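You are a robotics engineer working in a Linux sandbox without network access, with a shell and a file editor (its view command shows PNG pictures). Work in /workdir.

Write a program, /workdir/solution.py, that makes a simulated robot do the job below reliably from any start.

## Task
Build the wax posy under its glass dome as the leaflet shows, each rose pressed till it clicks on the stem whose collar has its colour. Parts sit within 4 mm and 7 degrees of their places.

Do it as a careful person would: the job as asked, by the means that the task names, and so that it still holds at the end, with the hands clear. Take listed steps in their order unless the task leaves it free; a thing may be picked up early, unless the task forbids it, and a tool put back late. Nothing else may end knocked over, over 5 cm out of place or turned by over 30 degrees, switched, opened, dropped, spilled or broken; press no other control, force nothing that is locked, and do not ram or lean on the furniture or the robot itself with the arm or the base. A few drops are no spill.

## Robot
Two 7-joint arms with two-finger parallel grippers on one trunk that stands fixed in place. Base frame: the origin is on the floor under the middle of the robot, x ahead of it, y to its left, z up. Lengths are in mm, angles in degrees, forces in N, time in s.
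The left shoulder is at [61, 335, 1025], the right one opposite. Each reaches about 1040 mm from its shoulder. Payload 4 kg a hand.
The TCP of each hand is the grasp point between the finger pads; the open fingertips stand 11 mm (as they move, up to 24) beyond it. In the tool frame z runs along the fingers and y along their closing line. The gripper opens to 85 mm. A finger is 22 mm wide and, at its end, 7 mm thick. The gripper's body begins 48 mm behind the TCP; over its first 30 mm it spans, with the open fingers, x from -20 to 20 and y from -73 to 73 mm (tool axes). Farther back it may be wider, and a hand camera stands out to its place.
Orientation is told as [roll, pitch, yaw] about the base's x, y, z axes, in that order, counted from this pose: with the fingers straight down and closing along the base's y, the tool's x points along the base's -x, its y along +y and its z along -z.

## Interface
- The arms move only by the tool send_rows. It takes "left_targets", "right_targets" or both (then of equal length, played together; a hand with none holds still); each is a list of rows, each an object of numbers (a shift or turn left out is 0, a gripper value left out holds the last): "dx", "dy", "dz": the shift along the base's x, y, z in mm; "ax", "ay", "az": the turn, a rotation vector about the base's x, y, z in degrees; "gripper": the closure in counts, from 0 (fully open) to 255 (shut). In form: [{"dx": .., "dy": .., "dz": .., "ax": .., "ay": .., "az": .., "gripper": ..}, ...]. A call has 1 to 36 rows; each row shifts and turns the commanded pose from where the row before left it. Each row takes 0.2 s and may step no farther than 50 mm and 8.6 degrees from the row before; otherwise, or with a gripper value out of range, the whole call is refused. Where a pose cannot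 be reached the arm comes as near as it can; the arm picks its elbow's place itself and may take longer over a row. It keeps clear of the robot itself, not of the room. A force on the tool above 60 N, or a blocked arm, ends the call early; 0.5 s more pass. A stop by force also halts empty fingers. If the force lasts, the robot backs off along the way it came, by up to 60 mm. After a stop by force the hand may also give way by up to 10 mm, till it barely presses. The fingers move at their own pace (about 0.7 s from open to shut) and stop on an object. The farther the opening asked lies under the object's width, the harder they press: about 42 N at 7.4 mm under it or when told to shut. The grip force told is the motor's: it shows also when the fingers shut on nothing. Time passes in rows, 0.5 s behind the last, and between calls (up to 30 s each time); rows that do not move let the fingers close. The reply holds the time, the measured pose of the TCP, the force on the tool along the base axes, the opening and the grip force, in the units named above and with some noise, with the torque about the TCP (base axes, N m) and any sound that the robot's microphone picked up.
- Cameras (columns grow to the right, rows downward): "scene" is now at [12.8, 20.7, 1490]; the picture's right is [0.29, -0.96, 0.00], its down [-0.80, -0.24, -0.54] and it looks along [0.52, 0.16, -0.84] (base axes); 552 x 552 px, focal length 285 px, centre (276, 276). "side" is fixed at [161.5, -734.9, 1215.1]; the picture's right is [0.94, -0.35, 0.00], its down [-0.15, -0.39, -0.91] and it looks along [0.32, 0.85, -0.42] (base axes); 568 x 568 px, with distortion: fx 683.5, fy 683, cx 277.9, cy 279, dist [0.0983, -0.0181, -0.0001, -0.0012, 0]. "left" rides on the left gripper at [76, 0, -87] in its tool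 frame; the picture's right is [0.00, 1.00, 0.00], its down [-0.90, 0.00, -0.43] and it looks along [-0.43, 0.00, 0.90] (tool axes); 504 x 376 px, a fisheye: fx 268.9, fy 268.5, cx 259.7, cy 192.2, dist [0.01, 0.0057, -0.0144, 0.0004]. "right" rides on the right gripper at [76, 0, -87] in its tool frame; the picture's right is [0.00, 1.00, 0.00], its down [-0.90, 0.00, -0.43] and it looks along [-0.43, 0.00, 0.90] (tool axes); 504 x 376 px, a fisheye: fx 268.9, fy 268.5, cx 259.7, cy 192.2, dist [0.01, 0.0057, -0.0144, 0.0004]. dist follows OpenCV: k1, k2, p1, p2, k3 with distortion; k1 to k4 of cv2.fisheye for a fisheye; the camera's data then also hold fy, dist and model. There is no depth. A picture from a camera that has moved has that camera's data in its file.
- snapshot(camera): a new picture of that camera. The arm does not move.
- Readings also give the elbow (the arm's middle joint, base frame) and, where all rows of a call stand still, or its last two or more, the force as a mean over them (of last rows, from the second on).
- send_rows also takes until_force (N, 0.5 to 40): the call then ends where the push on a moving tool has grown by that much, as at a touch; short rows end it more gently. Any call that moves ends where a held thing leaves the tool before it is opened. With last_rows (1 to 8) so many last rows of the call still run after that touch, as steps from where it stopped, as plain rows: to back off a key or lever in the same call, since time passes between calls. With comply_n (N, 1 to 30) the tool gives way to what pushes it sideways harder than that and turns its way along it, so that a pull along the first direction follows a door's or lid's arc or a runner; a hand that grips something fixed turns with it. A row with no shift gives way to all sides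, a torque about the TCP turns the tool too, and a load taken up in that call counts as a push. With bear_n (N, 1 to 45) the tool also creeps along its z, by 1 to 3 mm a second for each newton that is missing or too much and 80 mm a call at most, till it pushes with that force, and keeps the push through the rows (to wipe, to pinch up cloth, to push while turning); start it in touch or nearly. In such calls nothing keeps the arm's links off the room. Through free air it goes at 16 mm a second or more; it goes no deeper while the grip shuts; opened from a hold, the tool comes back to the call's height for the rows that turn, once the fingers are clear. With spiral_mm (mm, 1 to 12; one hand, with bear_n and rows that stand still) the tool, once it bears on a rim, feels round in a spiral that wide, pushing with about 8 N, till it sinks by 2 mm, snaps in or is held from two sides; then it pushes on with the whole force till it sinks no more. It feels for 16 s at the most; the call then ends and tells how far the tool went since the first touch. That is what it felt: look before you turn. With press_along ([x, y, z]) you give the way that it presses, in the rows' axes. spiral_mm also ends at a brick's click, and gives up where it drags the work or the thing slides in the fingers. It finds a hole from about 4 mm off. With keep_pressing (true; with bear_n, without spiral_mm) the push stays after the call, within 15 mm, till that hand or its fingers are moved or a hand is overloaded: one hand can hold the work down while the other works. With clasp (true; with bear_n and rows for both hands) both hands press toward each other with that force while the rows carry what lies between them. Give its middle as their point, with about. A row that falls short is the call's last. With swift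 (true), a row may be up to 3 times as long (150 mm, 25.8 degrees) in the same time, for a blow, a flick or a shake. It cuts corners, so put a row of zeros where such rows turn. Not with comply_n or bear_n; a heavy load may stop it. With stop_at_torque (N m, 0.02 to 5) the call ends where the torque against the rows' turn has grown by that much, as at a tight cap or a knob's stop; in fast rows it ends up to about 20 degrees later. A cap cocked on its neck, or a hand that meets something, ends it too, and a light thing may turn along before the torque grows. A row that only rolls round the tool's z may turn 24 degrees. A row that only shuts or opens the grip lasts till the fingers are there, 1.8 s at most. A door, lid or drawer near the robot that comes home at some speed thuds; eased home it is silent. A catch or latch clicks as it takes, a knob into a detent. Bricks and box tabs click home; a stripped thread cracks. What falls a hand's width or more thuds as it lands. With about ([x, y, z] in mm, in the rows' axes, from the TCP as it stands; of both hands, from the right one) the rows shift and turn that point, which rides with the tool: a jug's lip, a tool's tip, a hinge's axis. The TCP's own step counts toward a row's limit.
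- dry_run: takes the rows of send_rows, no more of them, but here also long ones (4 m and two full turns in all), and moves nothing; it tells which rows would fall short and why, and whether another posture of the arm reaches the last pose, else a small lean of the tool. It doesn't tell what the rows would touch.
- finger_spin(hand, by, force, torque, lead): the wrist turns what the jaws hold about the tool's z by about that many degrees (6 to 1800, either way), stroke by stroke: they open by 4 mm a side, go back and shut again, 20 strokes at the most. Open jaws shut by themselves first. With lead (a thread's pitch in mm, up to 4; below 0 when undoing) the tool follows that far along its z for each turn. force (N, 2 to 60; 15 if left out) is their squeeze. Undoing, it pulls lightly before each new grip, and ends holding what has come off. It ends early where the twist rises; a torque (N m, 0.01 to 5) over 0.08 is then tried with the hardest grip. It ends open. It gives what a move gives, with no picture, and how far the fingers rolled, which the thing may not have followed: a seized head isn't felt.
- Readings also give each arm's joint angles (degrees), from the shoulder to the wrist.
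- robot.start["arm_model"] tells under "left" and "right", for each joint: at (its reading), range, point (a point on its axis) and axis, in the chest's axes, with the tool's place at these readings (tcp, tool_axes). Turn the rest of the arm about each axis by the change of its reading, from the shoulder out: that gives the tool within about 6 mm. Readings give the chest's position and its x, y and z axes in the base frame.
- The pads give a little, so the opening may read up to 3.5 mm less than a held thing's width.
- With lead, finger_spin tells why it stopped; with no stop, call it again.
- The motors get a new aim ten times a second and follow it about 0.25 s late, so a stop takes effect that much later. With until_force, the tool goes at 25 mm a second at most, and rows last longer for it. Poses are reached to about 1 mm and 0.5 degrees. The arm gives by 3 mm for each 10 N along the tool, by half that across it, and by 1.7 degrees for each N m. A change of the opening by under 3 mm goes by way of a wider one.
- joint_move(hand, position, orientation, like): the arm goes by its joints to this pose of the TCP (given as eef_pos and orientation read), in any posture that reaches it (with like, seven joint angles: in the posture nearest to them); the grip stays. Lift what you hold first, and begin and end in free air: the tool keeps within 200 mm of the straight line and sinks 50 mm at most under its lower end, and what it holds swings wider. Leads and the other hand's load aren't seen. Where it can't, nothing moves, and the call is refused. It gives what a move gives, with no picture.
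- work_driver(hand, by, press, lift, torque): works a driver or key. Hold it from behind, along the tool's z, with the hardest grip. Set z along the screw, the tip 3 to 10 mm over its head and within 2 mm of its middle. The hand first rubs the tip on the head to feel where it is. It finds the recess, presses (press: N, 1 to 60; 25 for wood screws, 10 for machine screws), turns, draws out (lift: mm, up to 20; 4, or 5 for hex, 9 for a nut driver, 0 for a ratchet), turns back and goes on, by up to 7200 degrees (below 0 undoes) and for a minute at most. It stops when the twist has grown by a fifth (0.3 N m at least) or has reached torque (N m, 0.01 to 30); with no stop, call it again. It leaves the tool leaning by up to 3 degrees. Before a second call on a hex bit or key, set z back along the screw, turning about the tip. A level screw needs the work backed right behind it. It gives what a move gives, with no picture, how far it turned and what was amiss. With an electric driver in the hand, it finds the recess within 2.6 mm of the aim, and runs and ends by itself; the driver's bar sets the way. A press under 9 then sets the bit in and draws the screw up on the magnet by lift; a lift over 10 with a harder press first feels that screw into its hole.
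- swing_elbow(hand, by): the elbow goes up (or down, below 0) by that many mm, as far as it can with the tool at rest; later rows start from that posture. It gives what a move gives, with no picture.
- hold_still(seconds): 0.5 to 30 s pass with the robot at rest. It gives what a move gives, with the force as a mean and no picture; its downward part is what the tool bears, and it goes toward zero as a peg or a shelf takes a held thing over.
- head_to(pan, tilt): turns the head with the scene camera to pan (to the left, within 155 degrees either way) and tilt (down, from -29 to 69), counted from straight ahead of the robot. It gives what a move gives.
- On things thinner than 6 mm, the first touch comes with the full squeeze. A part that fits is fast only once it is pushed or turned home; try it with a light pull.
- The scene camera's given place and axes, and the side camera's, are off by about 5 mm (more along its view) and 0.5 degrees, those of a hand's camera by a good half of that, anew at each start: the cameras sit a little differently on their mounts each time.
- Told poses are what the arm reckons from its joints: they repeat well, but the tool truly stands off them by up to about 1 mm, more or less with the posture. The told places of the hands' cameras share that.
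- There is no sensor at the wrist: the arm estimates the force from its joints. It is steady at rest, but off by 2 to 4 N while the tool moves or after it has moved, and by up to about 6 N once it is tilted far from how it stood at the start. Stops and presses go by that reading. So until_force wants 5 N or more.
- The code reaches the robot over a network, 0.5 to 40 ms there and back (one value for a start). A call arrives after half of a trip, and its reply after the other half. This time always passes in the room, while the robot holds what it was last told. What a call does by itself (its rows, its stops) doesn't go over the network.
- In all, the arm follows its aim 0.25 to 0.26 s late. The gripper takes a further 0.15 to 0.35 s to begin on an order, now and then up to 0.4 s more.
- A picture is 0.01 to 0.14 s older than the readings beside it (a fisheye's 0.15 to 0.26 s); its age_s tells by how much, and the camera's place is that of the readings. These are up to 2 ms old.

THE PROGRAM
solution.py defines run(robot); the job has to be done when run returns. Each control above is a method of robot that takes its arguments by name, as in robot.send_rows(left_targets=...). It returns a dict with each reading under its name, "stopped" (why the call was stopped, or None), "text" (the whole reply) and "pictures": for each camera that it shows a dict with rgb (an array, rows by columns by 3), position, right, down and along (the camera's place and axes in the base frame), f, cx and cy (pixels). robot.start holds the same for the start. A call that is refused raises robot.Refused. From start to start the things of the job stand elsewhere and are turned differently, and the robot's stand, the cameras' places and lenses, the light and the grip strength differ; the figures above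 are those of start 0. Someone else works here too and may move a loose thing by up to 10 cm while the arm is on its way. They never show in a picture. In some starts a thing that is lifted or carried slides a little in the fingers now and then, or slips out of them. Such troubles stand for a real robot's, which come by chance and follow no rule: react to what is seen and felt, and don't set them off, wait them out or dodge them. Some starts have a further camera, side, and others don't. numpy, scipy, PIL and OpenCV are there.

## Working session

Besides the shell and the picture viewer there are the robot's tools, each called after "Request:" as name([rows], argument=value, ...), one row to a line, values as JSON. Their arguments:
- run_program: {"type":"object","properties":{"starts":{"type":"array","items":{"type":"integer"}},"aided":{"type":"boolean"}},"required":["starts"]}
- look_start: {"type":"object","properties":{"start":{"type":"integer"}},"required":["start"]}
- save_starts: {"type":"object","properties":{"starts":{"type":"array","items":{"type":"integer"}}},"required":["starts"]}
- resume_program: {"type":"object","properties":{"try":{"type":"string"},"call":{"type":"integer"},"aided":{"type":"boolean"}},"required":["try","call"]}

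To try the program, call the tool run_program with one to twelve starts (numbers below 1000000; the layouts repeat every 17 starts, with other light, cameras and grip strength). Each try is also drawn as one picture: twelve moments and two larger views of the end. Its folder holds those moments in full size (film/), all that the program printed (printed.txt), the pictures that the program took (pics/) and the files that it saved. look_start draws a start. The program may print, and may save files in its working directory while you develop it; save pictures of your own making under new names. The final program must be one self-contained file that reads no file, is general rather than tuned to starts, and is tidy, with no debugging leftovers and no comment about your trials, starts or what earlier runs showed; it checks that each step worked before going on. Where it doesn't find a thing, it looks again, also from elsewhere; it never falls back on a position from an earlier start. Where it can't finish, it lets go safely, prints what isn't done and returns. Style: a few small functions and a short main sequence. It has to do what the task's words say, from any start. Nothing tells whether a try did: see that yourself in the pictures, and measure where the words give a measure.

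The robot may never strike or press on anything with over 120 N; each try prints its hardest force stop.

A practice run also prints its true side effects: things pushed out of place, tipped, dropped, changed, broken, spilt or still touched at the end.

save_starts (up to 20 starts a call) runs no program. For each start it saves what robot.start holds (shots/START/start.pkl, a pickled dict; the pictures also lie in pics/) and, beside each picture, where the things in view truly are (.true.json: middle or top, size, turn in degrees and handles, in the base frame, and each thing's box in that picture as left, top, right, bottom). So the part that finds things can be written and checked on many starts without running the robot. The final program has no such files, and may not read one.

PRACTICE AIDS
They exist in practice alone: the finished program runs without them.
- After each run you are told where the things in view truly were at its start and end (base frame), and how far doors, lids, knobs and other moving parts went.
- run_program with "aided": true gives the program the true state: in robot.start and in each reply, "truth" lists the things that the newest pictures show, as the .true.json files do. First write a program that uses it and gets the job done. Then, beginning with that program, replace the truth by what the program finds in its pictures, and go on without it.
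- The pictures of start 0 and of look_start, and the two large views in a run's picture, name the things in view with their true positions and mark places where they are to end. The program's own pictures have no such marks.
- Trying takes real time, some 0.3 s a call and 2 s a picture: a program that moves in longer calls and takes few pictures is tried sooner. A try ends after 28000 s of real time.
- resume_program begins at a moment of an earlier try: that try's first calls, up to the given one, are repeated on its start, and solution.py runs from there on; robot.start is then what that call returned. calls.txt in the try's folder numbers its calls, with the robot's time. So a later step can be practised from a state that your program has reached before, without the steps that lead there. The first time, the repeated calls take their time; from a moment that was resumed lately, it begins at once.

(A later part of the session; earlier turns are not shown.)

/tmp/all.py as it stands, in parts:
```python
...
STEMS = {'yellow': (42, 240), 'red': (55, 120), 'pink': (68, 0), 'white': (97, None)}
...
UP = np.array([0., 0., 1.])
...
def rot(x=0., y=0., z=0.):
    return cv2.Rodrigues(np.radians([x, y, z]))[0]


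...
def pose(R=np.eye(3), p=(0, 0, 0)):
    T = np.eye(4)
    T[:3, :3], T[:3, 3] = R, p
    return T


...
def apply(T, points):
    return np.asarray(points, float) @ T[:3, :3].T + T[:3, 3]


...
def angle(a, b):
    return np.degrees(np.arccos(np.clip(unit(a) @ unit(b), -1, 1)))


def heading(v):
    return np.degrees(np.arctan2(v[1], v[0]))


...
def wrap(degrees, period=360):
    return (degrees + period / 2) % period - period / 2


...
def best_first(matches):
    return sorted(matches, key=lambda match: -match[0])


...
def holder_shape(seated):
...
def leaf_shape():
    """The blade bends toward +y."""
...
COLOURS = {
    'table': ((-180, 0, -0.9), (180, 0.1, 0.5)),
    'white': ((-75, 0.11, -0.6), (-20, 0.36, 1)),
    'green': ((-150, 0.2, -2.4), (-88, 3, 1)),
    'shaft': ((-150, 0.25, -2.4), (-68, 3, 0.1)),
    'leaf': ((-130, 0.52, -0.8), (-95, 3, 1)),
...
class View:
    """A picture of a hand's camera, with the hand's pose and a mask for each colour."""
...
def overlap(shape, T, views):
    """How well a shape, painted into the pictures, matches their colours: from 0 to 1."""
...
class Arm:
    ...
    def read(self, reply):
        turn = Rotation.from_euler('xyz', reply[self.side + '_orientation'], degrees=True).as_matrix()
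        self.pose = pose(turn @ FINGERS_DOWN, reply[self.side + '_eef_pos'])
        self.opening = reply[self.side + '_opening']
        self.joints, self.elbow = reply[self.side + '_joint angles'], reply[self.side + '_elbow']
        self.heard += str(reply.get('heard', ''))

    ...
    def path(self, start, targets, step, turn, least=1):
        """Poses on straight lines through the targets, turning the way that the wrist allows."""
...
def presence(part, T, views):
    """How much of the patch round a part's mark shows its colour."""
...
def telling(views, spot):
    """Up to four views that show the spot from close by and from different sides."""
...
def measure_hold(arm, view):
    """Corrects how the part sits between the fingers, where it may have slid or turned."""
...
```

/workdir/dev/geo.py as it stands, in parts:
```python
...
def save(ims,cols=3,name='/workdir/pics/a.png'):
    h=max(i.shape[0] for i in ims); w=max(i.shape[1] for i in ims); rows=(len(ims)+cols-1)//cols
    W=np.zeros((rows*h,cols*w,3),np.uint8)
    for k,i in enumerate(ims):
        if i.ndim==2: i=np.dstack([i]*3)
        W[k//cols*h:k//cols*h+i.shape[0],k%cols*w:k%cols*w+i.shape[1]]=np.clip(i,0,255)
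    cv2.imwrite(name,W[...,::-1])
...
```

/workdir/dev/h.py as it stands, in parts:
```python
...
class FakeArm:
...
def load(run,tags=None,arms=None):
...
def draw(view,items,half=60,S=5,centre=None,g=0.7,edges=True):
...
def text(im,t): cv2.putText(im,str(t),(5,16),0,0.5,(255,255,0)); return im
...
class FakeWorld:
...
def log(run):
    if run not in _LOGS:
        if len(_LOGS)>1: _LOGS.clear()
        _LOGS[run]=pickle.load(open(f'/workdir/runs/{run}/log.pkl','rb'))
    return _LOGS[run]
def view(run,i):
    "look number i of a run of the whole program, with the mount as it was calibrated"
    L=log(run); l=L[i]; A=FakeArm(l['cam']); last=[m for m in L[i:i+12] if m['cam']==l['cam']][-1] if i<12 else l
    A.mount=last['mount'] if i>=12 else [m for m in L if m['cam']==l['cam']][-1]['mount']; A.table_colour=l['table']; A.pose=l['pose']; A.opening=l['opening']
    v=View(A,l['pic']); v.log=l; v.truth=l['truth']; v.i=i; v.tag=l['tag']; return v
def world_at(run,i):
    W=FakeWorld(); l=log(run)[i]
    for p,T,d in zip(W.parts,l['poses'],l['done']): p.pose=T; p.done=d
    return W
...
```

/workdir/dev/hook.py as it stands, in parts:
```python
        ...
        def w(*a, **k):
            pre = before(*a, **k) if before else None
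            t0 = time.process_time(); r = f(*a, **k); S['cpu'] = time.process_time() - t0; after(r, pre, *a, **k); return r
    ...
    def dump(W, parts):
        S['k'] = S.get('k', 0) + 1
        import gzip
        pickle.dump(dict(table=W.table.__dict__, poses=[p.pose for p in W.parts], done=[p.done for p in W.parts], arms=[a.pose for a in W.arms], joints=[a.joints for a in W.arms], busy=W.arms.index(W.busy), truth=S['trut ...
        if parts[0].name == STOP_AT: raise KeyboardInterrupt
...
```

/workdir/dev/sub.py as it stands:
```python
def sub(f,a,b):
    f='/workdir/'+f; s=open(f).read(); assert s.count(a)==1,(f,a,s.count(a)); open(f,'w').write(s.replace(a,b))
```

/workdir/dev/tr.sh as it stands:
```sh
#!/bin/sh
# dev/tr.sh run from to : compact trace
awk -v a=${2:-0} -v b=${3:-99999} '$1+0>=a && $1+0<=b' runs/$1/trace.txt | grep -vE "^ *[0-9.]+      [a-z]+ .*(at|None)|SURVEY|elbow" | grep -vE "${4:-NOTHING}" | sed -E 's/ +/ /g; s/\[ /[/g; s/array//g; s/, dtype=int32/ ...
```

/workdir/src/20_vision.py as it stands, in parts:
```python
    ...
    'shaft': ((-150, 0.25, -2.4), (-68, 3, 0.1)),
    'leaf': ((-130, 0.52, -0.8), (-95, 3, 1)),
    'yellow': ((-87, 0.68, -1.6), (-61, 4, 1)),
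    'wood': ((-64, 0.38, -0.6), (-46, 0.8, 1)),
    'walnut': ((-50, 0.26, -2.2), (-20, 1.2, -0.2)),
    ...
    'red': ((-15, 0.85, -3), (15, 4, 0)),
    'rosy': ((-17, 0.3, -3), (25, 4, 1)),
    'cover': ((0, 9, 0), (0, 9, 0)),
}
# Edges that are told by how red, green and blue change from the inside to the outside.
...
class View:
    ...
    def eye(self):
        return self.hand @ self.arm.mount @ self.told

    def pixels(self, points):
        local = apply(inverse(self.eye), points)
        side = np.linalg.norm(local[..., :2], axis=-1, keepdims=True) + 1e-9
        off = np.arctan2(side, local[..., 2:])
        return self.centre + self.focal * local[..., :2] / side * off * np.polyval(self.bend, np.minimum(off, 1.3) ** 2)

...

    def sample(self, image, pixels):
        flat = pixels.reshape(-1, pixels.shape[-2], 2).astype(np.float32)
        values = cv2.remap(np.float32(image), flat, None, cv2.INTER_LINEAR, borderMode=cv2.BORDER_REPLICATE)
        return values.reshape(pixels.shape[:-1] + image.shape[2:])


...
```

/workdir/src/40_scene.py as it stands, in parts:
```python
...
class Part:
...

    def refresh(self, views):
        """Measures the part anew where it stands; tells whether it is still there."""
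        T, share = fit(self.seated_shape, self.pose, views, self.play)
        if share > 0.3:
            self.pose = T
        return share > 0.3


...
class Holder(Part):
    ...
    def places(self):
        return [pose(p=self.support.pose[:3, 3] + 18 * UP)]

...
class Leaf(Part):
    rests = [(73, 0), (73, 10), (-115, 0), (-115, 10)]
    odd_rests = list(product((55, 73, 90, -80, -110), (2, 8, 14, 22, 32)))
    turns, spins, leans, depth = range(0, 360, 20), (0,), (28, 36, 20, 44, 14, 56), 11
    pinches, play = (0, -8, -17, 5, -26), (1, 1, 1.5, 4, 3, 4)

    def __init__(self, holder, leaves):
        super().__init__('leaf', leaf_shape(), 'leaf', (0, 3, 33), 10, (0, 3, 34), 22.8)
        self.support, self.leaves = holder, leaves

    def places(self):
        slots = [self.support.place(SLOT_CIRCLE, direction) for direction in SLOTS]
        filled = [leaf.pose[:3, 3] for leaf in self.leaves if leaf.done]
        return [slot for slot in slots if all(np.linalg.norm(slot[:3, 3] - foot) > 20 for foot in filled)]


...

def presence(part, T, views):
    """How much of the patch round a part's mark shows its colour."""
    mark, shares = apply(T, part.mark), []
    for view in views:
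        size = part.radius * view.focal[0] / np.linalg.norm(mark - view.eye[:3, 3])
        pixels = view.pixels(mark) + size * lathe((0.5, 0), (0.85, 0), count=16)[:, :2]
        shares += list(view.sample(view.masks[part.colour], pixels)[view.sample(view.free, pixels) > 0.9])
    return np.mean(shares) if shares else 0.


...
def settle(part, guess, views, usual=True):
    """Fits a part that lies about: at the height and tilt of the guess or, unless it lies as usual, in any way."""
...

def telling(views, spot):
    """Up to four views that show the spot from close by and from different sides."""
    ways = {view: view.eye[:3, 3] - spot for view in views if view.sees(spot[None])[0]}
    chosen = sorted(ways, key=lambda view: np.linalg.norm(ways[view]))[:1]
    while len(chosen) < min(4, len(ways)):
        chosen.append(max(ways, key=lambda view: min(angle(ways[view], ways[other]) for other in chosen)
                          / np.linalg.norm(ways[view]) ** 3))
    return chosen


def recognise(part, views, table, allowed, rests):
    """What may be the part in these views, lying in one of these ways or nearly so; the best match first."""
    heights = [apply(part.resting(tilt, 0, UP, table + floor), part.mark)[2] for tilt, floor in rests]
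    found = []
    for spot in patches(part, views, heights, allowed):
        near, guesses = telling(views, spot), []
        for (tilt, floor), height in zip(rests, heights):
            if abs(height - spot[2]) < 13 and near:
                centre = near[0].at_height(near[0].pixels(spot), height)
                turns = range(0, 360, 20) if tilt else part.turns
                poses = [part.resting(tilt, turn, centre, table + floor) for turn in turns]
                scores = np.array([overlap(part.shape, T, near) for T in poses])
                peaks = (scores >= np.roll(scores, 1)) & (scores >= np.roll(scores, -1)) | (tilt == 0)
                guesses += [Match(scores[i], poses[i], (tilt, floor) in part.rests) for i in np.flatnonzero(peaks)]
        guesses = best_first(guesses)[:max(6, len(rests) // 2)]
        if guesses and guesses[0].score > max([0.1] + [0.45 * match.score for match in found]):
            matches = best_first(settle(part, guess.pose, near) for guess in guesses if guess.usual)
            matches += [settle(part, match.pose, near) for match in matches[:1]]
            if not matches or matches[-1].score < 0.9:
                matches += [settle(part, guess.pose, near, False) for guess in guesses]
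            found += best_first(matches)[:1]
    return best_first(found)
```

View /workdir/pics/a.png

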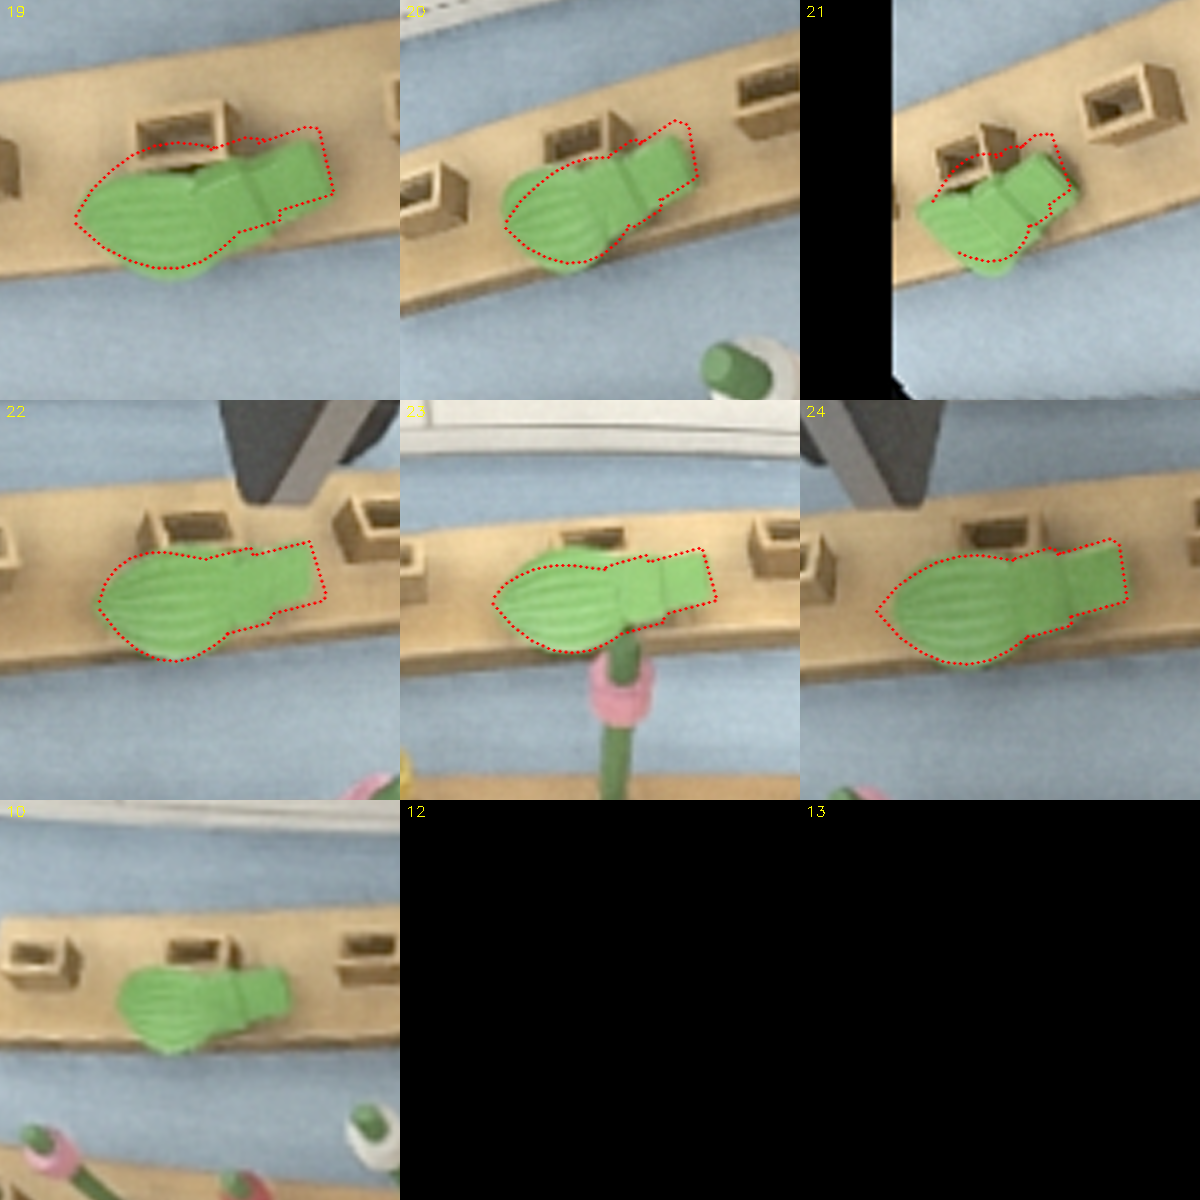

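```bash
cd /workdir; cat dev/t23.py; cat dev/t10.py | head -30; df -h /workdir | tail -1; du -sh runs
```

```text
# replays the leaf/rose/stem inspections with different thresholds for the free fit
exec(open('/workdir/dev/w.py').read())
NAMES = {'leaf': 'wax leaf', 'yellow stem': 'short stem', 'red stem': 'medium stem', 'pink stem': 'long stem', 'white stem': 'tall stem','holder': 'green stem holder','dome':'glass dome', **{c + ' rose': c + ' wax rose' for c in STEMS}}
src=open('/tmp/all.py').read(); a=src.index('def recognise'); b=src.index('# ------',a)
exec(src[a:b].replace('def recognise','def recognise2').replace('< 0.85','< 9'))
for run in sys.argv[1:]:
    L=log(run); i=0
    while i<len(L)-3:
        if 'inspect' not in L[i]['tag']: i+=1; continue
        V=[view(run,k) for k in (i,i+1,i+2)]; W=world_at(run,i); c=(L[i]['pose'][:3,3]+L[i+2]['pose'][:3,3])/2+[30,0,-105]
        p=min((p for p in W.parts[1:] if p.pose is not None and not p.done),key=lambda p:np.linalg.norm((apply(p.pose,p.mark)-c)[:2])); mark=apply(p.pose,p.mark); out=''
        for f in (recognise,recognise2):
            m=f(p,V,W.base.pose[2,3],lambda s:np.linalg.norm(s-mark,axis=1)<25,p.rests+p.odd_rests)
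            if not m: continue
            m=m[0]; cc=apply(m.pose,(0,6,24) if p.name=='leaf' else (0,0,p.corners[:,2].max()/2)); t=min((t for v in V for t in v.truth if t['name']==NAMES[p.name]),key=lambda t:np.linalg.norm(cc-t['centre']))
            out+=' | %.2f %d %s %.0f/%d'%(m.score,m.usual,(cc-t['centre']).round(1),angle(m.pose[:3,2],UP),t['tilt'])
        print(run[1:],i,p.name,out,flush=True); i+=3
        if run=='018_start7' and i>45: break
# offline: plans for every part of every surveyed layout (perception from the stored survey)
exec(open('/workdir/dev/t4.py').read().split("if __name__")[0])
class FR:
    Refused=Exception
    start={k:v for s,g in (('left',1),('right',-1)) for k,v in {s+'_orientation':[0,0,90*g],s+'_eef_pos':[390,510*g,1000],s+'_opening':85,s+'_joint angles':[0]*6+[120],s+'_elbow':[0,0,1400]}.items()}
def world_of(a):
    f='/tmp/w%s.pkl'%a; W=World(FR())
    if not os.path.exists(f):
        V=load(SURVEYS[int(a)]); tr=truths(V); V=[v for v in V if v.tag=='survey']
        for A in {v.arm for v in V}: calibrate(A,[v for v in V if v.arm is A])
        W.base.pose=pose(p=np.array([t for t in tr if t['name']=='walnut base'][0]['centre'])-13*UP); W.table=Table(V,W.base.pose)
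        for p in W.parts[1:]: find(W,p,V,p.rests)
        W.table.add_strangers(W.parts)
        for p in W.parts[1:]:
            if p.pose is not None:
                e=min(np.linalg.norm(centre(p,p.pose)-t['centre']) for t in tr if t['name']==NAMES[p.name])
                if e>6: print(a,'OFF',p.name,round(e))
        pickle.dump((W.table.__dict__,[p.pose for p in W.parts]),open(f,'wb'))
    d,P=pickle.load(open(f,'rb')); W.table=Table.__new__(Table); W.table.__dict__=d
    for p,T in zip(W.parts,P): p.pose=T
    return W
if __name__=='__main__':
  for a in sys.argv[1:]:
    W=world_of(a); out=[]; t0=time.time()
    for parts in W.steps:
        while not all(p.done for p in parts):
            loose=[p for p in parts if not p.done]
            if any(p.pose is None for p in loose): out.append('MISSING '+loose[0].name); p=loose[0]; p.pose=p.seats()[0]; p.done=True; continue
            for direct in (True,False):
                r=next(merge(*(plans(W,p,direct) for p in loose),key=lambda w:w[0].cost),None)
/dev/vda        252G  5.8G   76G   8% /
4.2G	runs
```

```bash
cd /workdir; W=200 dev/tr.sh 020_start8 195 302 "look" | cut -c1-200; cat > /tmp/a.py <<'E'
exec(open('/workdir/dev/h.py').read())
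run='020_start8'; L=log(run)
idx=[i for i,l in enumerate(L) if 'aim' in l['tag'] and 215<l['t']<250]; print(idx)
ims=[]
for i in idx[:6]:
    v=view(run,i); l=L[i+1]; W=world_at(run,i+1)
    ims.append(text(draw(v,[(leaf_shape(),v.hand@l['hold']),(holder_shape(True),W.parts[1].pose)],half=70,S=3.5,edges=False,centre=apply(v.hand@l['hold'],[0,0,5])),i))
save(ims,3)
E
python3 /tmp/a.py
```

```text
 205.7 still True score 0.97/0.91 moved [1.4 -1.2 0. ] at [435.3 -57.2 743.9] tilt 73 yaw 92 ERR [-0.7 -1.2 0.9] tt 73 yaw 92.0
 208.8 still True score 0.93/0.91 moved [-0. -0.2 0. ] at [435.3 -57.4 743.9] tilt 73 yaw 92 ERR [-0.7 -1.4 0.9] tt 73 yaw 92.0
 212.2 take True opening 22.7 F [-0.8, 1.9, 0.5]
 222.2 refresh holder share 0.93 presence 0.75 moved [0.1 0.4 -0.2] at [499.8 49.7 773.8] tilt 0 yaw -0 ERR [-0.2 0.7 -0.2] tt 0 yaw -90.0
 222.2 hold share 0.82 moved [-0.6 0.7 1.2] [-0.2 1.7 -2.2] at [519.6 83.7 877. ] tilt 2 yaw -29 ERR [0.6 -0.3 0. ] tt 0 yaw -24.0
 224.6 refresh holder share 0.88 presence 0.76 moved [-0.1 -0. 0.5] at [499.7 49.7 774.3] tilt 0 yaw -0 ERR [-0.3 0.7 0.3] tt 0 yaw -90.0
 230.1 feel left 7.9 of 11 xy [0.3 -0.4] steps [2.6 2.6 1. 0.2] Fz [2 4 8]
 233.2 refresh holder share 0.92 presence 0.75 moved [-0.2 -0.3 -0.3] at [499.6 49.3 774. ] tilt 0 yaw 0 ERR [-0.4 0.3 -0. ] tt 0 yaw -90.0
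 233.2 hold share 0.82 moved [-0. 0.3 -0.5] [-0.1 1.8 -0.2] at [518.3 81.6 878.1] tilt 2 yaw -30 ERR [-0.7 -0.4 1.1] tt 2 yaw -26.0
 235.7 refresh holder share 0.80 presence 0.76 moved [0.3 0.5 0.3] at [499.9 49.8 774.2] tilt 0 yaw 0 ERR [-0.1 0.8 0.2] tt 0 yaw -90.0
 240.5 feel left 8.4 of 11 xy [-0. -0.5] steps [2.2 2.5 1. ] Fz [1 1 5]
 243.7 refresh holder share 0.94 presence 0.72 moved [0.5 0.7 -0.3] at [500.4 50.5 773.9] tilt 0 yaw 1 ERR [-0.6 0.5 -0.1] tt 0 yaw -89.0
 243.7 hold share 0.84 moved [0.2 0.1 -0. ] [-0.2 -1.3 -0.2] at [519.3 83.1 878.5] tilt 2 yaw -30 ERR [-0.7 0.1 0.5] tt 3 yaw -26.0
 246.1 refresh holder share 0.84 presence 0.76 moved [0.3 0.1 -0. ] at [500.7 50.5 773.9] tilt 0 yaw 1 ERR [-0.3 0.5 -0.1] tt 0 yaw -89.0
 251.5 feel left 7.3 of 11 xy [-0.9 0.3] steps [2.1 2.5 1.3 1.2] Fz [0 4 4]
 254.7 refresh holder share 0.93 presence 0.72 moved [-0.8 -0.9 0. ] at [499.9 49.6 773.9] tilt 0 yaw 2 ERR [-1.1 0.6 -0.1] tt 0 yaw -88.0
 254.7 hold share 0.85 moved [-0.1 -0.3 -0.1] [-0.4 -0.1 -0.3] at [519. 84.2 877.5] tilt 0 yaw -29 ERR [0. -0.8 0.5] tt 2 yaw -25.0
 257.1 refresh holder share 0.85 presence 0.76 moved [0. 0.4 0.3] at [500. 50. 774.2] tilt 0 yaw 2 ERR [-1. 1. 0.2] tt 0 yaw -88.0
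 261.0 feel left 11.7 of 11 xy [0.5 -0.7] steps [2.1 0.4] Fz [0 3]
 264.0 refresh holder share 0.94 presence 0.72 moved [0.1 -0.2 -0.2] at [500.1 49.8 774. ] tilt 0 yaw 2 ERR [-0.9 0.8 -0. ] tt 0 yaw -88.0
 264.0 hold share 0.86 moved [-0.2 0.2 0.3] [-0.2 -0.7 0.2] at [518.1 84.4 878.3] tilt 1 yaw -28 ERR [0.1 0.4 0.3] tt 2 yaw -24.0
 266.5 refresh holder share 0.87 presence 0.76 moved [0.2 -0.2 -0. ] at [500.2 49.6 773.9] tilt 0 yaw 2 ERR [-0.8 0.6 -0.1] tt 0 yaw -88.0
 271.3 feel left 8.5 of 11 xy [-0.9 0.5] steps [2.1 1.8 1.1] Fz [1 3 6]
 274.5 refresh holder share 0.91 presence 0.75 moved [0.1 0.4 -0.1] at [500.4 50. 773.8] tilt 0 yaw 2 ERR [-0.6 -0. -0.2] tt 0 yaw -89.0
 274.5 hold share 0.88 moved [0.4 -0.2 -0.5] [0.2 0.2 -0.1] at [518.2 82.6 877.3] tilt 0 yaw -28 ERR [0.2 -0.4 0.3] tt 2 yaw -24.0
 276.9 refresh holder share 0.86 presence 0.76 moved [0.3 0.4 0.4] at [500.7 50.4 774.2] tilt 0 yaw 1 ERR [-0.3 0.4 0.2] tt 0 yaw -89.0
 280.8 feel left 11.3 of 11 xy [-0. -0.1] steps [2.1 0.2] Fz [2 7]
 283.9 refresh holder share 0.94 presence 0.75 moved [-0.2 0. -0.5] at [500.5 50.4 773.7] tilt 0 yaw 1 ERR [-0.5 0.4 -0.3] tt 0 yaw -89.0
 283.9 hold share 0.88 moved [-0.1 0.2 0.5] [-0. -0. 0.] at [518.8 84.2 877.9] tilt 0 yaw -29 ERR [-0.2 0.2 0.9] tt 2 yaw -25.0
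 286.3 refresh holder share 0.84 presence 0.76 moved [0. -0.2 0.3] at [500.5 50.2 774. ] tilt 0 yaw 1 ERR [-0.5 0.2 0. ] tt 0 yaw -89.0
 290.3 feel left 11.6 of 11 xy [-0.1 -0.6] steps [1.8 0.1] Fz [0 4]
 293.2 refresh holder share 0.90 presence 0.75 moved [0. 0.1 -0.3] at [500.5 50.3 773.7] tilt 0 yaw 1 ERR [-0.5 0.3 -0.3] tt 0 yaw -89.0
 293.2 hold share 0.85 moved [-0. -0.1 -0.1] [-0. 0.1 0. ] at [518.6 83.1 877.6] tilt 0 yaw -28 ERR [-0.4 0.1 0.6] tt 2 yaw -25.0
 295.6 refresh holder share 0.85 presence 0.76 moved [0.1 0. 0.4] at [500.6 50.3 774.1] tilt 0 yaw 1 ERR [-0.4 0.3 0.1] tt 0 yaw -89.0
 299.6 feel left 11.6 of 11 xy [0.5 -0.8] steps [2.1 0.2] Fz [0 3]
 300.5 MISHAP the leaf does not go in put (([511.2, 69.2, 840.4, 58.5, 39.3, -22.5]), ([59, 53, 12, 80, 34, 69, 51]))
[26, 27, 28, 29, 30, 31]
```

View /workdir/pics/a.png

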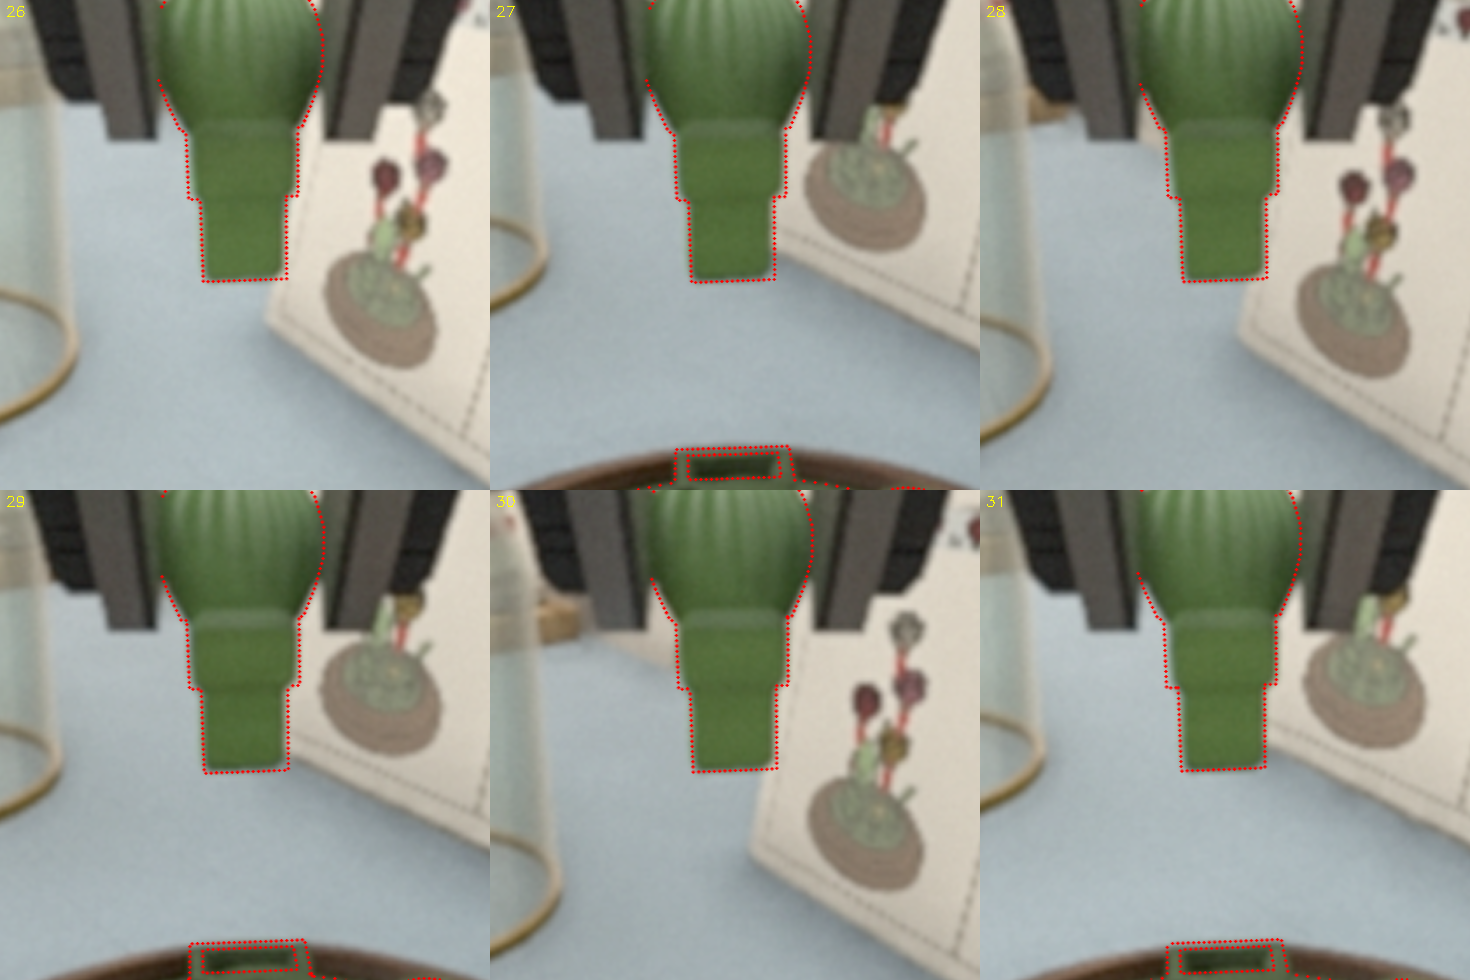

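```bash
cd /workdir; cat > dev/t24.py <<'E'
# twist of the held leaf: prior, fitted and true
exec(open('/workdir/dev/h.py').read())
f='/tmp/leafholds.pkl'
if not os.path.exists(f):
    C=[]
    for run in sorted(d.split('/')[1] for d in glob.glob('runs/*/log.pkl') if d.split('/')[1]>='015'):
        L=log(run)
        for i,l in enumerate(L[:-2]):
            if l['part'] in (2,3,4) and 'aim' in l['tag'] and 'aim' not in L[i-1]['tag']:
                v=view(run,i); c=apply(v.hand@l['hold'],(0,6,24)); t=[t for t in v.truth if t['name']=='wax leaf' and np.linalg.norm(c-t['centre'])<15]
                if t: C.append((run,i,dict(l,mount=v.arm.mount),t[0]))
    pickle.dump(C,open(f,'wb'))
C=pickle.load(open(f,'rb'))
def mk(l):
    A=FakeArm(l['cam']); A.mount=l['mount']; A.table_colour=l['table']; A.pose=l['pose']; A.opening=l['opening']; return View(A,l['pic'])
if __name__=='__main__':
    W=FakeWorld(); p=W.parts[2]; R=[]
    for run,i,l,t in C:
        v=mk(l); row=[]
        def tw(h): T=v.hand@h; return wrap(heading(T[:3,0])-t['yaw'])
        row.append(tw(l['hold']))
        for k in (1,2,4,8):
            a=types.SimpleNamespace(part=p,hold=l['hold']); p.slack=(2.5,.7,2.5,1.5*k,4,2*k); measure_hold(a,v); row.append(tw(a.hold))
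        R.append(row); print(run,i,l['cam'],'lean %.0f'%angle(-l['pose'][:3,2],UP),np.round(row,1))
    R=np.array(R); print(R.mean(0),R.std(0))
E
python3 dev/t24.py
```

```text
015_start0 38 left lean 36 [4.6 3.1 1.5 1.2 0.3]
015_start0 49 right lean 44 [-3.9 -3.3 -2.4 -1.5 -1.2]
015_start0 60 left lean 19 [-2.4 -1.9 -1.6 -2.6 -2.6]
015_start12 40 left lean 44 [7.1 5.  3.1 3.1 2.9]
015_start12 55 right lean 36 [-1.  -0.8 -0.8 -0.7 -0.7]
015_start12 66 left lean 28 [ 4.5  3.1  1.1 -2.6 -4. ]
015_start12 70 left lean 26 [ 3.   2.4  0.7 -1.1 -1.9]
015_start12 73 left lean 27 [ 1.8  1.6  0.7 -0.7 -1.8]
015_start12 76 left lean 26 [ 2.2  1.8  1.   0.6 -1. ]
015_start12 79 left lean 27 [ 1.2  1.   0.5 -1.4 -1.9]
015_start12 82 left lean 27 [ 1.   0.7 -0.1 -1.2 -1.7]
015_start12 85 left lean 28 [ 1.   0.5  0.5  0.7 -1.3]
015_start14 24 right lean 28 [3.1 2.  0.8 1.4 1. ]
015_start14 30 left lean 44 [3.7 2.8 2.  2.  1.9]
015_start14 41 left lean 14 [ 3.4  2.1  0.8 -0.3 -0.2]
015_start5 56 left lean 44 [ 2.6  2.1  0.7 -0.2 -0.4]
015_start5 67 right lean 44 [ 3.5  3.1  2.2  1.6 -0.2]
017_start3 24 left lean 28 [ 1.1  0.9  0.2 -0.4 -0.7]
017_start3 29 left lean 28 [ 2.6  1.9  0.6 -0.4 -0.5]
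017_start4 44 right lean 44 [-2.4 -2.2 -2.  -1.6 -1.5]
017_start4 54 right lean 28 [ 0.5  0.3  0.  -0.3 -0.3]
017_start4 69 left lean 36 [ 2.2  1.4  0.7  0.2 -0. ]
017_start7 32 right lean 44 [ 1.7  0.7 -0.1 -0.6 -0.8]
017_start7 42 right lean 35 [ 1.1  0.3  0.  -0.4 -0.5]
017_start7 76 right lean 28 [-2.  -1.5 -2.1 -2.3 -2.6]
017_start7 86 left lean 28 [ 1.8  0.9 -0.2 -1.4 -1.6]
017_start8 21 left lean 44 [-5.9 -3.6 -1.8 -2.1 -1.6]
017_start8 42 left lean 28 [ 0.9  0.4 -0.6 -1.9 -1.6]
017_start8 62 right lean 28 [ 3.4  1.7  0.4 -0.5 -0.5]
018_start3 24 left lean 28 [ 0.5  0.7 -0.1 -1.2 -0.8]
018_start3 29 left lean 28 [0.3 0.1 0.7 1.3 3.1]
018_start6 21 right lean 44 [-1.6 -0.8 -0.2  0.1  0.3]
018_start6 31 right lean 28 [2.7 1.9 1.5 1.  0.7]
018_start6 42 right lean 19 [ 3.2  2.5  1.8  0.6 -0.4]
018_start7 32 right lean 36 [ 1.3  0.1 -1.1 -2.  -2.2]
018_start9 32 right lean 36 [-0.6 -1.3 -2.  -2.2 -2.7]
018_start9 57 right lean 28 [-3.5 -2.  -0.5 -0.5 -0.4]
018_start9 72 left lean 28 [ 2.5  1.7  0.7 -1.2 -1.6]
020_start1 55 right lean 44 [-4.4 -3.7 -3.6 -3.6 -3.6]
020_start1 65 right lean 28 [-4.4 -3.8 -3.5 -2.4 -1.9]
020_start13 24 right lean 28 [1.2 1.2 1.  0.7 0.6]
020_start13 30 left lean 56 [2.3 2.6 2.2 2.  1.8]
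020_start13 40 right lean 36 [ 0.  -0.3 -0.9 -0.8 -0.9]
020_start2 21 left lean 36 [3.8 2.6 1.4 0.9 0.6]
020_start2 31 right lean 28 [4.7 3.9 2.6 3.3 3.1]
020_start2 56 right lean 14 [-1.1 -0.7 -0.3 -0.1  0. ]
020_start3 24 left lean 28 [-0.   0.3  0.3  0.3  0.4]
020_start3 29 left lean 28 [6.4 4.7 3.  2.1 1.7]
020_start3 55 left lean 21 [ 0.2 -0.7 -1.3 -1.6 -1.7]
020_start7 27 left lean 44 [-5.  -4.1 -3.5 -3.6 -3.4]
020_start8 26 left lean 44 [-6.4 -4.7 -2.5 -3.5 -1.8]
020_start8 57 left lean 28 [ 0.3 -0.2 -1.7 -2.3 -3.5]
020_start8 67 right lean 28 [-1.9 -1.7 -1.3 -0.5 -0.2]
020_start8 82 right lean 28 [ 1.9  0.6 -0.  -0.9 -1.2]
[ 0.79  0.47 -0.02 -0.51 -0.73] [2.95 2.21 1.58 1.59 1.59]
```

```bash
cd /workdir; cat > /tmp/a.py <<'E'
exec(open('/workdir/dev/h.py').read())
for s in (0.62,0.7,0.78): COLOURS['r%.2f'%s]=((-17,s,-3),(25,4,1))
for run in sorted(d.split('/')[1] for d in glob.glob('runs/*/log.pkl') if d.split('/')[1]>='017'):
    L=log(run); idx=[i for i in range(1,11) if 'sweep' in L[i]['tag']]; V=[view(run,i) for i in idx]; W=world_at(run,idx[-1]+1); out=''
    for p in W.parts[6:8]:
        if p.pose is None: continue
        near=telling(V,apply(p.pose,p.mark)); a=presence(p,p.pose,near); r=[]
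        for s in (0.62,0.7,0.78): p.colour='r%.2f'%s; r.append(presence(p,p.pose,near)/a)
        out+=' %s %.2f %s'%(p.name,a,np.round(r,2))
    print(run,out,flush=True)
E
python3 /tmp/a.py
```

```text
017_start3  red stem 0.58 [0.77 0.67 0.58] pink stem 0.68 [0. 0. 0.]
017_start4  red stem 0.51 [0.87 0.81 0.72] pink stem 0.70 [0. 0. 0.]
017_start7  red stem 0.46 [0.85 0.81 0.7 ] pink stem 0.67 [0. 0. 0.]
017_start8  red stem 0.54 [0.91 0.85 0.76] pink stem 0.67 [0. 0. 0.]
018_start3  red stem 0.56 [0.79 0.71 0.58] pink stem 0.63 [0. 0. 0.]
018_start6  red stem 0.37 [0.83 0.74 0.69] pink stem 0.67 [0. 0. 0.]
018_start7  red stem 0.48 [0.87 0.81 0.75] pink stem 0.67 [0. 0. 0.]
018_start9  red stem 0.59 [0.89 0.8  0.68] pink stem 0.67 [0. 0. 0.]
020_start1  red stem 0.46 [0.76 0.66 0.52] pink stem 0.67 [0. 0. 0.]
020_start13  red stem 0.44 [0.82 0.73 0.64] pink stem 0.67 [0. 0. 0.]
020_start2  red stem 0.60 [0.82 0.73 0.66] pink stem 0.75 [0. 0. 0.]
020_start3  red stem 0.53 [0.8  0.71 0.56] pink stem 0.66 [0. 0. 0.]
020_start7  red stem 0.39 [0.86 0.82 0.69] pink stem 0.72 [0. 0. 0.]
020_start8  red stem 0.60 [0.91 0.84 0.76] pink stem 0.73 [0. 0. 0.]
```

```bash
cd /workdir; python3 - <<'E'
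exec(open('/workdir/dev/sub.py').read())
# colours
sub('src/20_vision.py',"""    'leaf': ((-130, 0.52, -0.8), (-95, 3, 1)),
""","""    'leaf': ((-130, 0.52, -0.8), (-95, 3, 1)),
    'vivid': ((-135, 0.55, -2.4), (-90, 3, 1)),
""")
sub('src/20_vision.py',"""    'rosy': ((-17, 0.3, -3), (25, 4, 1)),
""","""    'rosy': ((-17, 0.3, -3), (25, 4, 1)),
    'deep rosy': ((-17, 0.74, -3), (25, 4, 1)),
""")
sub('src/20_vision.py',"""    def sample(self, image, pixels):
""","""    def discount(self, corners):
        \"\"\"Keeps the dull green of the thing with these corners from being taken for a leaf or a stem.\"\"\"
        area = cv2.fillConvexPoly(np.zeros_like(self.free), cv2.convexHull(np.int32(self.pixels(corners))), 1)
        for colour in ('green', 'shaft'):
            self.masks[colour] &= self.masks['vivid'] | 1 - cv2.dilate(area, np.ones((5, 5)))

    def sample(self, image, pixels):
""")
# parts
sub('src/40_scene.py',"""    def refresh(self, views):
        \"\"\"Measures the part anew""","""    def has_its_colour(self, T, views):
        return True

    def refresh(self, views):
        \"\"\"Measures the part anew""")
sub('src/40_scene.py',"""    def refresh(self, views):
        holder_seen""","""    def has_its_colour(self, T, views):
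        \"\"\"Red and pink collars differ only in how deep their colour is.\"\"\"
        return (presence(self, T, views, 'deep rosy') > 0.3 * presence(self, T, views)) == self.name.startswith('red')

    def refresh(self, views):
        holder_seen""")
sub('src/40_scene.py','''def presence(part, T, views):
    """How much of the patch round a part's mark shows its colour."""''','''def presence(part, T, views, colour=None):
    """How much of the patch round a part's mark shows this colour, or else its own."""''')
sub('src/40_scene.py',"view.sample(view.masks[part.colour], pixels)[view.sample","view.sample(view.masks[colour or part.colour], pixels)[view.sample")
sub('src/40_scene.py',"""    pinches, play = (0, -8, -17, 5, -26), (1, 1, 1.5, 4, 3, 4)
""","""    pinches, slack, play = (0, -8, -17, 5, -26), (2.5, .7, 2.5, 4.5, 4, 6), (1, 1, 1.5, 4, 3, 4)
""")
sub('src/40_scene.py','''def telling(views, spot):''','''def improve(part, match, views):
    """Fits a part that lies in an odd way again and again, tipped to each side, as long as that helps."""
    tips = [rot(*degrees * axis) for axis in np.eye(3)[:2 + (len(part.spins) == 1)] for degrees in (-35, 35)]
    for _ in range(4):
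        guesses = [match.pose] + [match.pose @ pose(tip, part.mark - tip @ part.mark) for tip in tips]
        better = best_first(settle(part, guess, views, False) for guess in guesses)[0]
        if better.score < match.score + 0.01:
            break
        match = better
    return match


def telling(views, spot):''')
sub('src/40_scene.py','''            found += best_first(matches)[:1]
    return best_first(found)
''','''            found += [(match.score, match, near) for match in best_first(matches)[:2]
                      if part.has_its_colour(match.pose, near)]
    found = best_first(found)
    if found and found[0][0] < part.sure and len(rests) > len(part.rests):
        return best_first(improve(part, match, near) for _, match, near in found[:3])
    return [match for _, match, _ in found]
''')
sub('src/40_scene.py',"max([0.1] + [0.45 * match.score for match in found])","max([0.1] + [0.45 * score for score, *_ in found])")
E
cat > dev/t25.py <<'E'
# replays hard recognitions: (run, looks, part index, spot)
exec(open('/workdir/dev/w.py').read())
NAMES = {'leaf': 'wax leaf', 'yellow stem': 'short stem', 'red stem': 'medium stem', 'pink stem': 'long stem', 'white stem': 'tall stem','holder': 'green stem holder','dome':'glass dome', **{c + ' rose': c + ' wax rose' for c in STEMS}}
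def replay(run,looks,k,spot,reach=40,pic=None):
    V=[view(run,i) for i in looks]; W=world_at(run,looks[0]); p=W.parts[k]; t0=time.time(); h=W.parts[1]
    if h.done:
        for v in V: v.discount(apply(h.pose,h.corners))
    seats=p.places()[:1] if p.support.done else []
    rests=p.rests+p.odd_rests+[(0,s[2,3]+up-739) for s in seats for up in (0,8)]
    M=recognise(p,V,W.base.pose[2,3],lambda s:np.linalg.norm(s[:,:2]-spot[:2],axis=1)<reach,rests); out=''
    for m in M[:2]:
        cc=apply(m.pose,(0,6,24) if p.name=='leaf' else (0,0,p.corners[:,2].max()/2)); t=min((t for v in V for t in v.truth if t['name']==NAMES[p.name]),key=lambda t:np.linalg.norm(cc-t['centre']))
        out+=' | %.2f %d %s tilt %.0f/%d yaw %.0f/%d x.z %.2f'%(m.score,m.usual,(cc-t['centre']).round(1),angle(m.pose[:3,2],UP),t['tilt'],heading(m.pose[:3,0]),t['yaw'],m.pose[2,0])
    print(run[1:],looks[0],p.name,out,'%.0fs'%(time.time()-t0),flush=True)
    if pic is not None and M:
        pic+=[text(draw(v,[(p.shape,M[0].pose)],half=50,S=3,edges=False),run+' %d'%v.i) for v in telling(V,apply(M[0].pose,p.mark))[:3]]
    return M
def inspections(run):
    L=log(run); i=0
    while i<len(L)-3:
        if 'inspect' not in L[i]['tag']: i+=1; continue
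        W=world_at(run,i); c=(L[i]['pose'][:3,3]+L[i+2]['pose'][:3,3])/2+[30,0,-105]
        p=min((p for p in W.parts[1:] if p.pose is not None and not p.done),key=lambda p:np.linalg.norm((apply(p.pose,p.mark)-c)[:2]))
        yield run,[i,i+1,i+2],W.parts.index(p),apply(p.pose,p.mark); i+=3
if __name__=='__main__':
    pic=[]
    replay('020_start1',list(range(18,28)),4,np.array([454,87]),pic=pic)
    L=log('020_start7'); i=[i for i,l in enumerate(L) if l['t']>495 and 'sweep' in l['tag']][0]
    replay('020_start7',list(range(i,i+10)),4,np.array([427,96]),pic=pic)
    for c in list(inspections('020_start7'))[:7]: replay(*c,pic=pic if c[1][0] in (22,82) else None)
    save(pic,3)
E
python3 dev/t25.py
```

```text
20_start1 18 leaf  | 0.72 0 [-3.7  1.   5.5] tilt 110/75 yaw 164/-17 x.z -0.26 | 0.72 0 [-3.9  1.1  6. ] tilt 110/75 yaw 164/-17 x.z -0.27 14s
20_start7 52 leaf  | 0.65 0 [ 1.1 -3.  -3.1] tilt 78/80 yaw 154/155 x.z 0.61 | 0.64 0 [ 1.  -3.  -3.1] tilt 79/80 yaw 155/155 x.z 0.61 13s
20_start7 16 leaf  | 0.93 1 [-0.1 -0.5  1. ] tilt 73/73 yaw 117/116 x.z 0.00 | 0.93 1 [-0.1 -0.5  1. ] tilt 73/73 yaw 117/116 x.z 0.00 2s
20_start7 19 leaf  | 0.90 1 [-1.6 -0.6  1. ] tilt 73/73 yaw 114/114 x.z -0.00 | 0.90 1 [-1.6 -0.6  1. ] tilt 73/73 yaw 114/114 x.z -0.00 2s
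20_start7 22 leaf  | 0.77 0 [-0.8  0.1  2.9] tilt 110/81 yaw -172/12 x.z -0.13 | 0.77 0 [-0.8  0.   2.8] tilt 111/81 yaw -172/12 x.z -0.13 7s
20_start7 44 leaf  | 0.94 1 [-1.1  0.3  1. ] tilt 73/73 yaw 88/88 x.z -0.00 | 0.93 1 [-1.2  0.3  1. ] tilt 73/73 yaw 88/88 x.z -0.00 3s
20_start7 47 leaf  | 0.71 0 [-2.6  0.7  3.2] tilt 101/80 yaw -163/18 x.z -0.48 | 0.70 0 [-3.4  0.5  3.8] tilt 103/80 yaw -162/18 x.z -0.57 12s
20_start7 82 leaf  | 0.70 0 [-2.2 -1.   3.6] tilt 102/80 yaw -162/18 x.z -0.23 | 0.70 0 [ 0.3 -0.4  0.4] tilt 110/80 yaw -167/18 x.z -0.21 12s
20_start7 86 leaf  | 0.71 0 [-0.7 -0.5  2.1] tilt 110/80 yaw -164/18 x.z -0.10 | 0.70 0 [-0.4 -0.5  1.6] tilt 109/80 yaw -164/18 x.z -0.10 9s
```

View /workdir/pics/a.png

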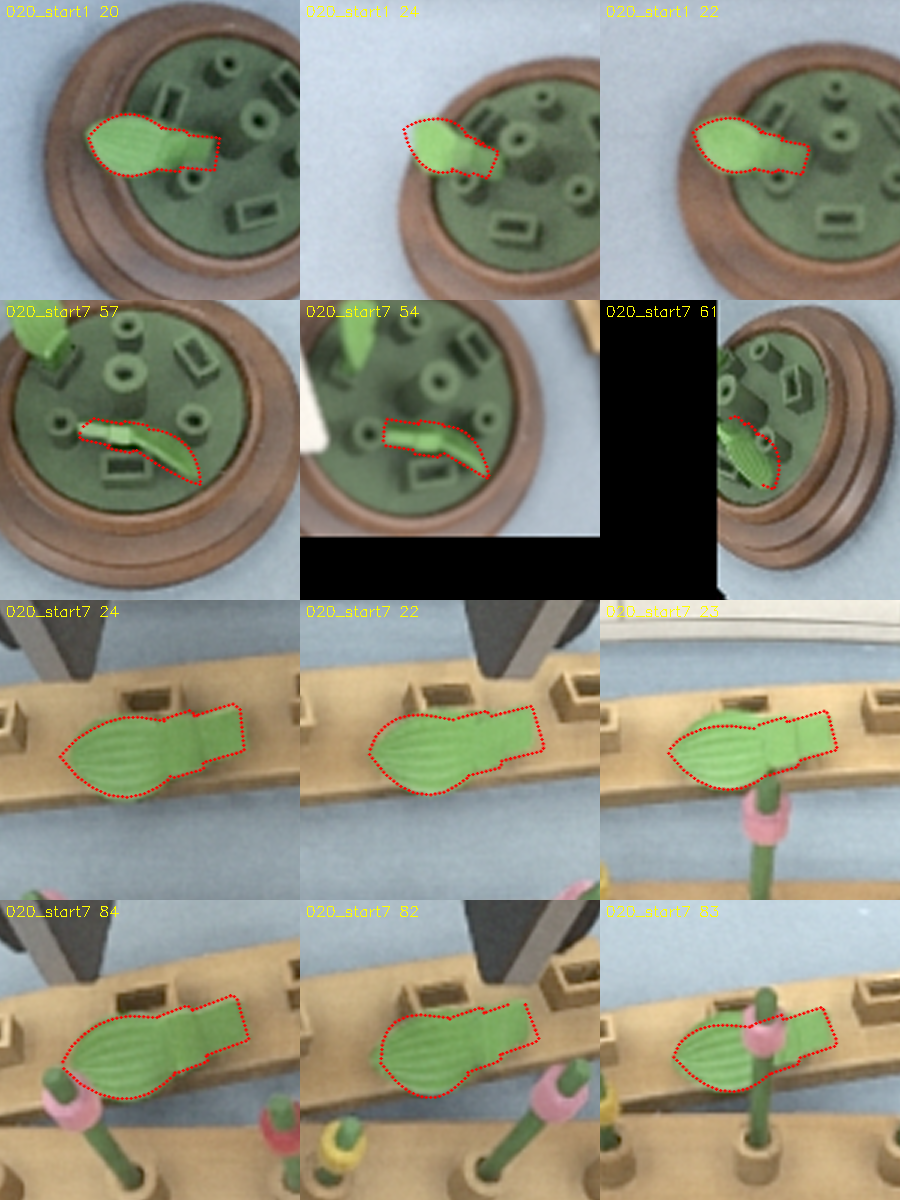

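```bash
cd /workdir; cat > /tmp/a.py <<'E'
exec(open('/workdir/dev/t25.py').read().split("if __name__")[0])
for run,looks,c,tilt,yaw in (('020_start7',[22,23,24],[514,-75,755],81,12),('020_start7',[82,83,84],[491,-74,755],80,18),('020_start1',[20,21,22,24],[454,87,771],75,-17)):
    V=[view(run,i) for i in looks]; W=world_at(run,looks[0]); p=W.parts[2]; h=W.parts[1]
    for v in V: v.discount(apply(h.pose,h.corners))
    for roll in range(-60,61,20):
        R=rot(z=yaw)@rot(x=-tilt)@rot(z=roll); T=pose(R,np.array(c)-R@[0,6,24]); m=settle(p,T,V,False); m2=settle(p,m.pose,V,False)
        print(roll,'%.2f -> %.2f %.2f'%(overlap(p.shape,T,V),m.score,m2.score),'ov %.2f'%overlap(p.shape,m2.pose,V),apply(m2.pose,(0,6,24))-c,'x.z %.2f tilt %.0f'%(m2.pose[2,0],angle(m2.pose[:3,2],UP)))
    print()
E
python3 /tmp/a.py
```

```text
-60 0.73 -> 0.88 0.89 ov 0.91 [ 0.43 -0.22  0.54] x.z 0.73 tilt 80
-40 0.82 -> 0.88 0.88 ov 0.90 [ 0.42 -0.23  0.39] x.z 0.70 tilt 80
-20 0.81 -> 0.85 0.88 ov 0.90 [ 0.34 -0.24  0.34] x.z 0.68 tilt 79
0 0.72 -> 0.77 0.87 ov 0.90 [ 0.22 -0.32  0.09] x.z 0.63 tilt 79
20 0.61 -> 0.66 0.75 ov 0.87 [-0.85 -0.48 -0.32] x.z 0.37 tilt 78
40 0.51 -> 0.56 0.68 ov 0.83 [-1.93 -0.65  0.05] x.z 0.11 tilt 78
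60 0.45 -> 0.39 0.40 ov 0.46 [-0.55  2.7   3.77] x.z -0.83 tilt 80

-60 0.70 -> 0.80 0.81 ov 0.82 [ 0.39 -0.68 -0.21] x.z 0.72 tilt 80
-40 0.73 -> 0.79 0.81 ov 0.82 [ 0.4  -0.64 -0.36] x.z 0.70 tilt 80
-20 0.69 -> 0.76 0.80 ov 0.82 [ 0.4  -0.64 -0.53] x.z 0.68 tilt 80
0 0.62 -> 0.64 0.72 ov 0.80 [ 0.17 -0.83 -1.22] x.z 0.52 tilt 79
20 0.54 -> 0.58 0.63 ov 0.73 [-2.9  -0.43  0.92] x.z 0.11 tilt 75
40 0.46 -> 0.46 0.57 ov 0.69 [-5.94  0.55  4.06] x.z -0.15 tilt 76
60 0.39 -> 0.42 0.41 ov 0.48 [-0.43  0.84  1.35] x.z -0.93 tilt 81

-60 0.62 -> 0.74 0.77 ov 0.83 [-1.01  0.5   0.34] x.z 0.66 tilt 75
-40 0.71 -> 0.76 0.76 ov 0.84 [-1.11  0.51  0.31] x.z 0.63 tilt 75
-20 0.72 -> 0.75 0.77 ov 0.84 [-1.32  0.47  0.04] x.z 0.54 tilt 75
0 0.69 -> 0.68 0.71 ov 0.83 [-1.54  0.39 -1.92] x.z 0.25 tilt 73
20 0.62 -> 0.57 0.62 ov 0.77 [-3.01  2.09  0.1 ] x.z -0.05 tilt 70
40 0.52 -> 0.47 0.48 ov 0.59 [-2.46  3.54  2.93] x.z -0.54 tilt 74
60 0.42 -> 0.36 0.35 ov 0.41 [1.   3.12 2.03] x.z -0.87 tilt 75
```

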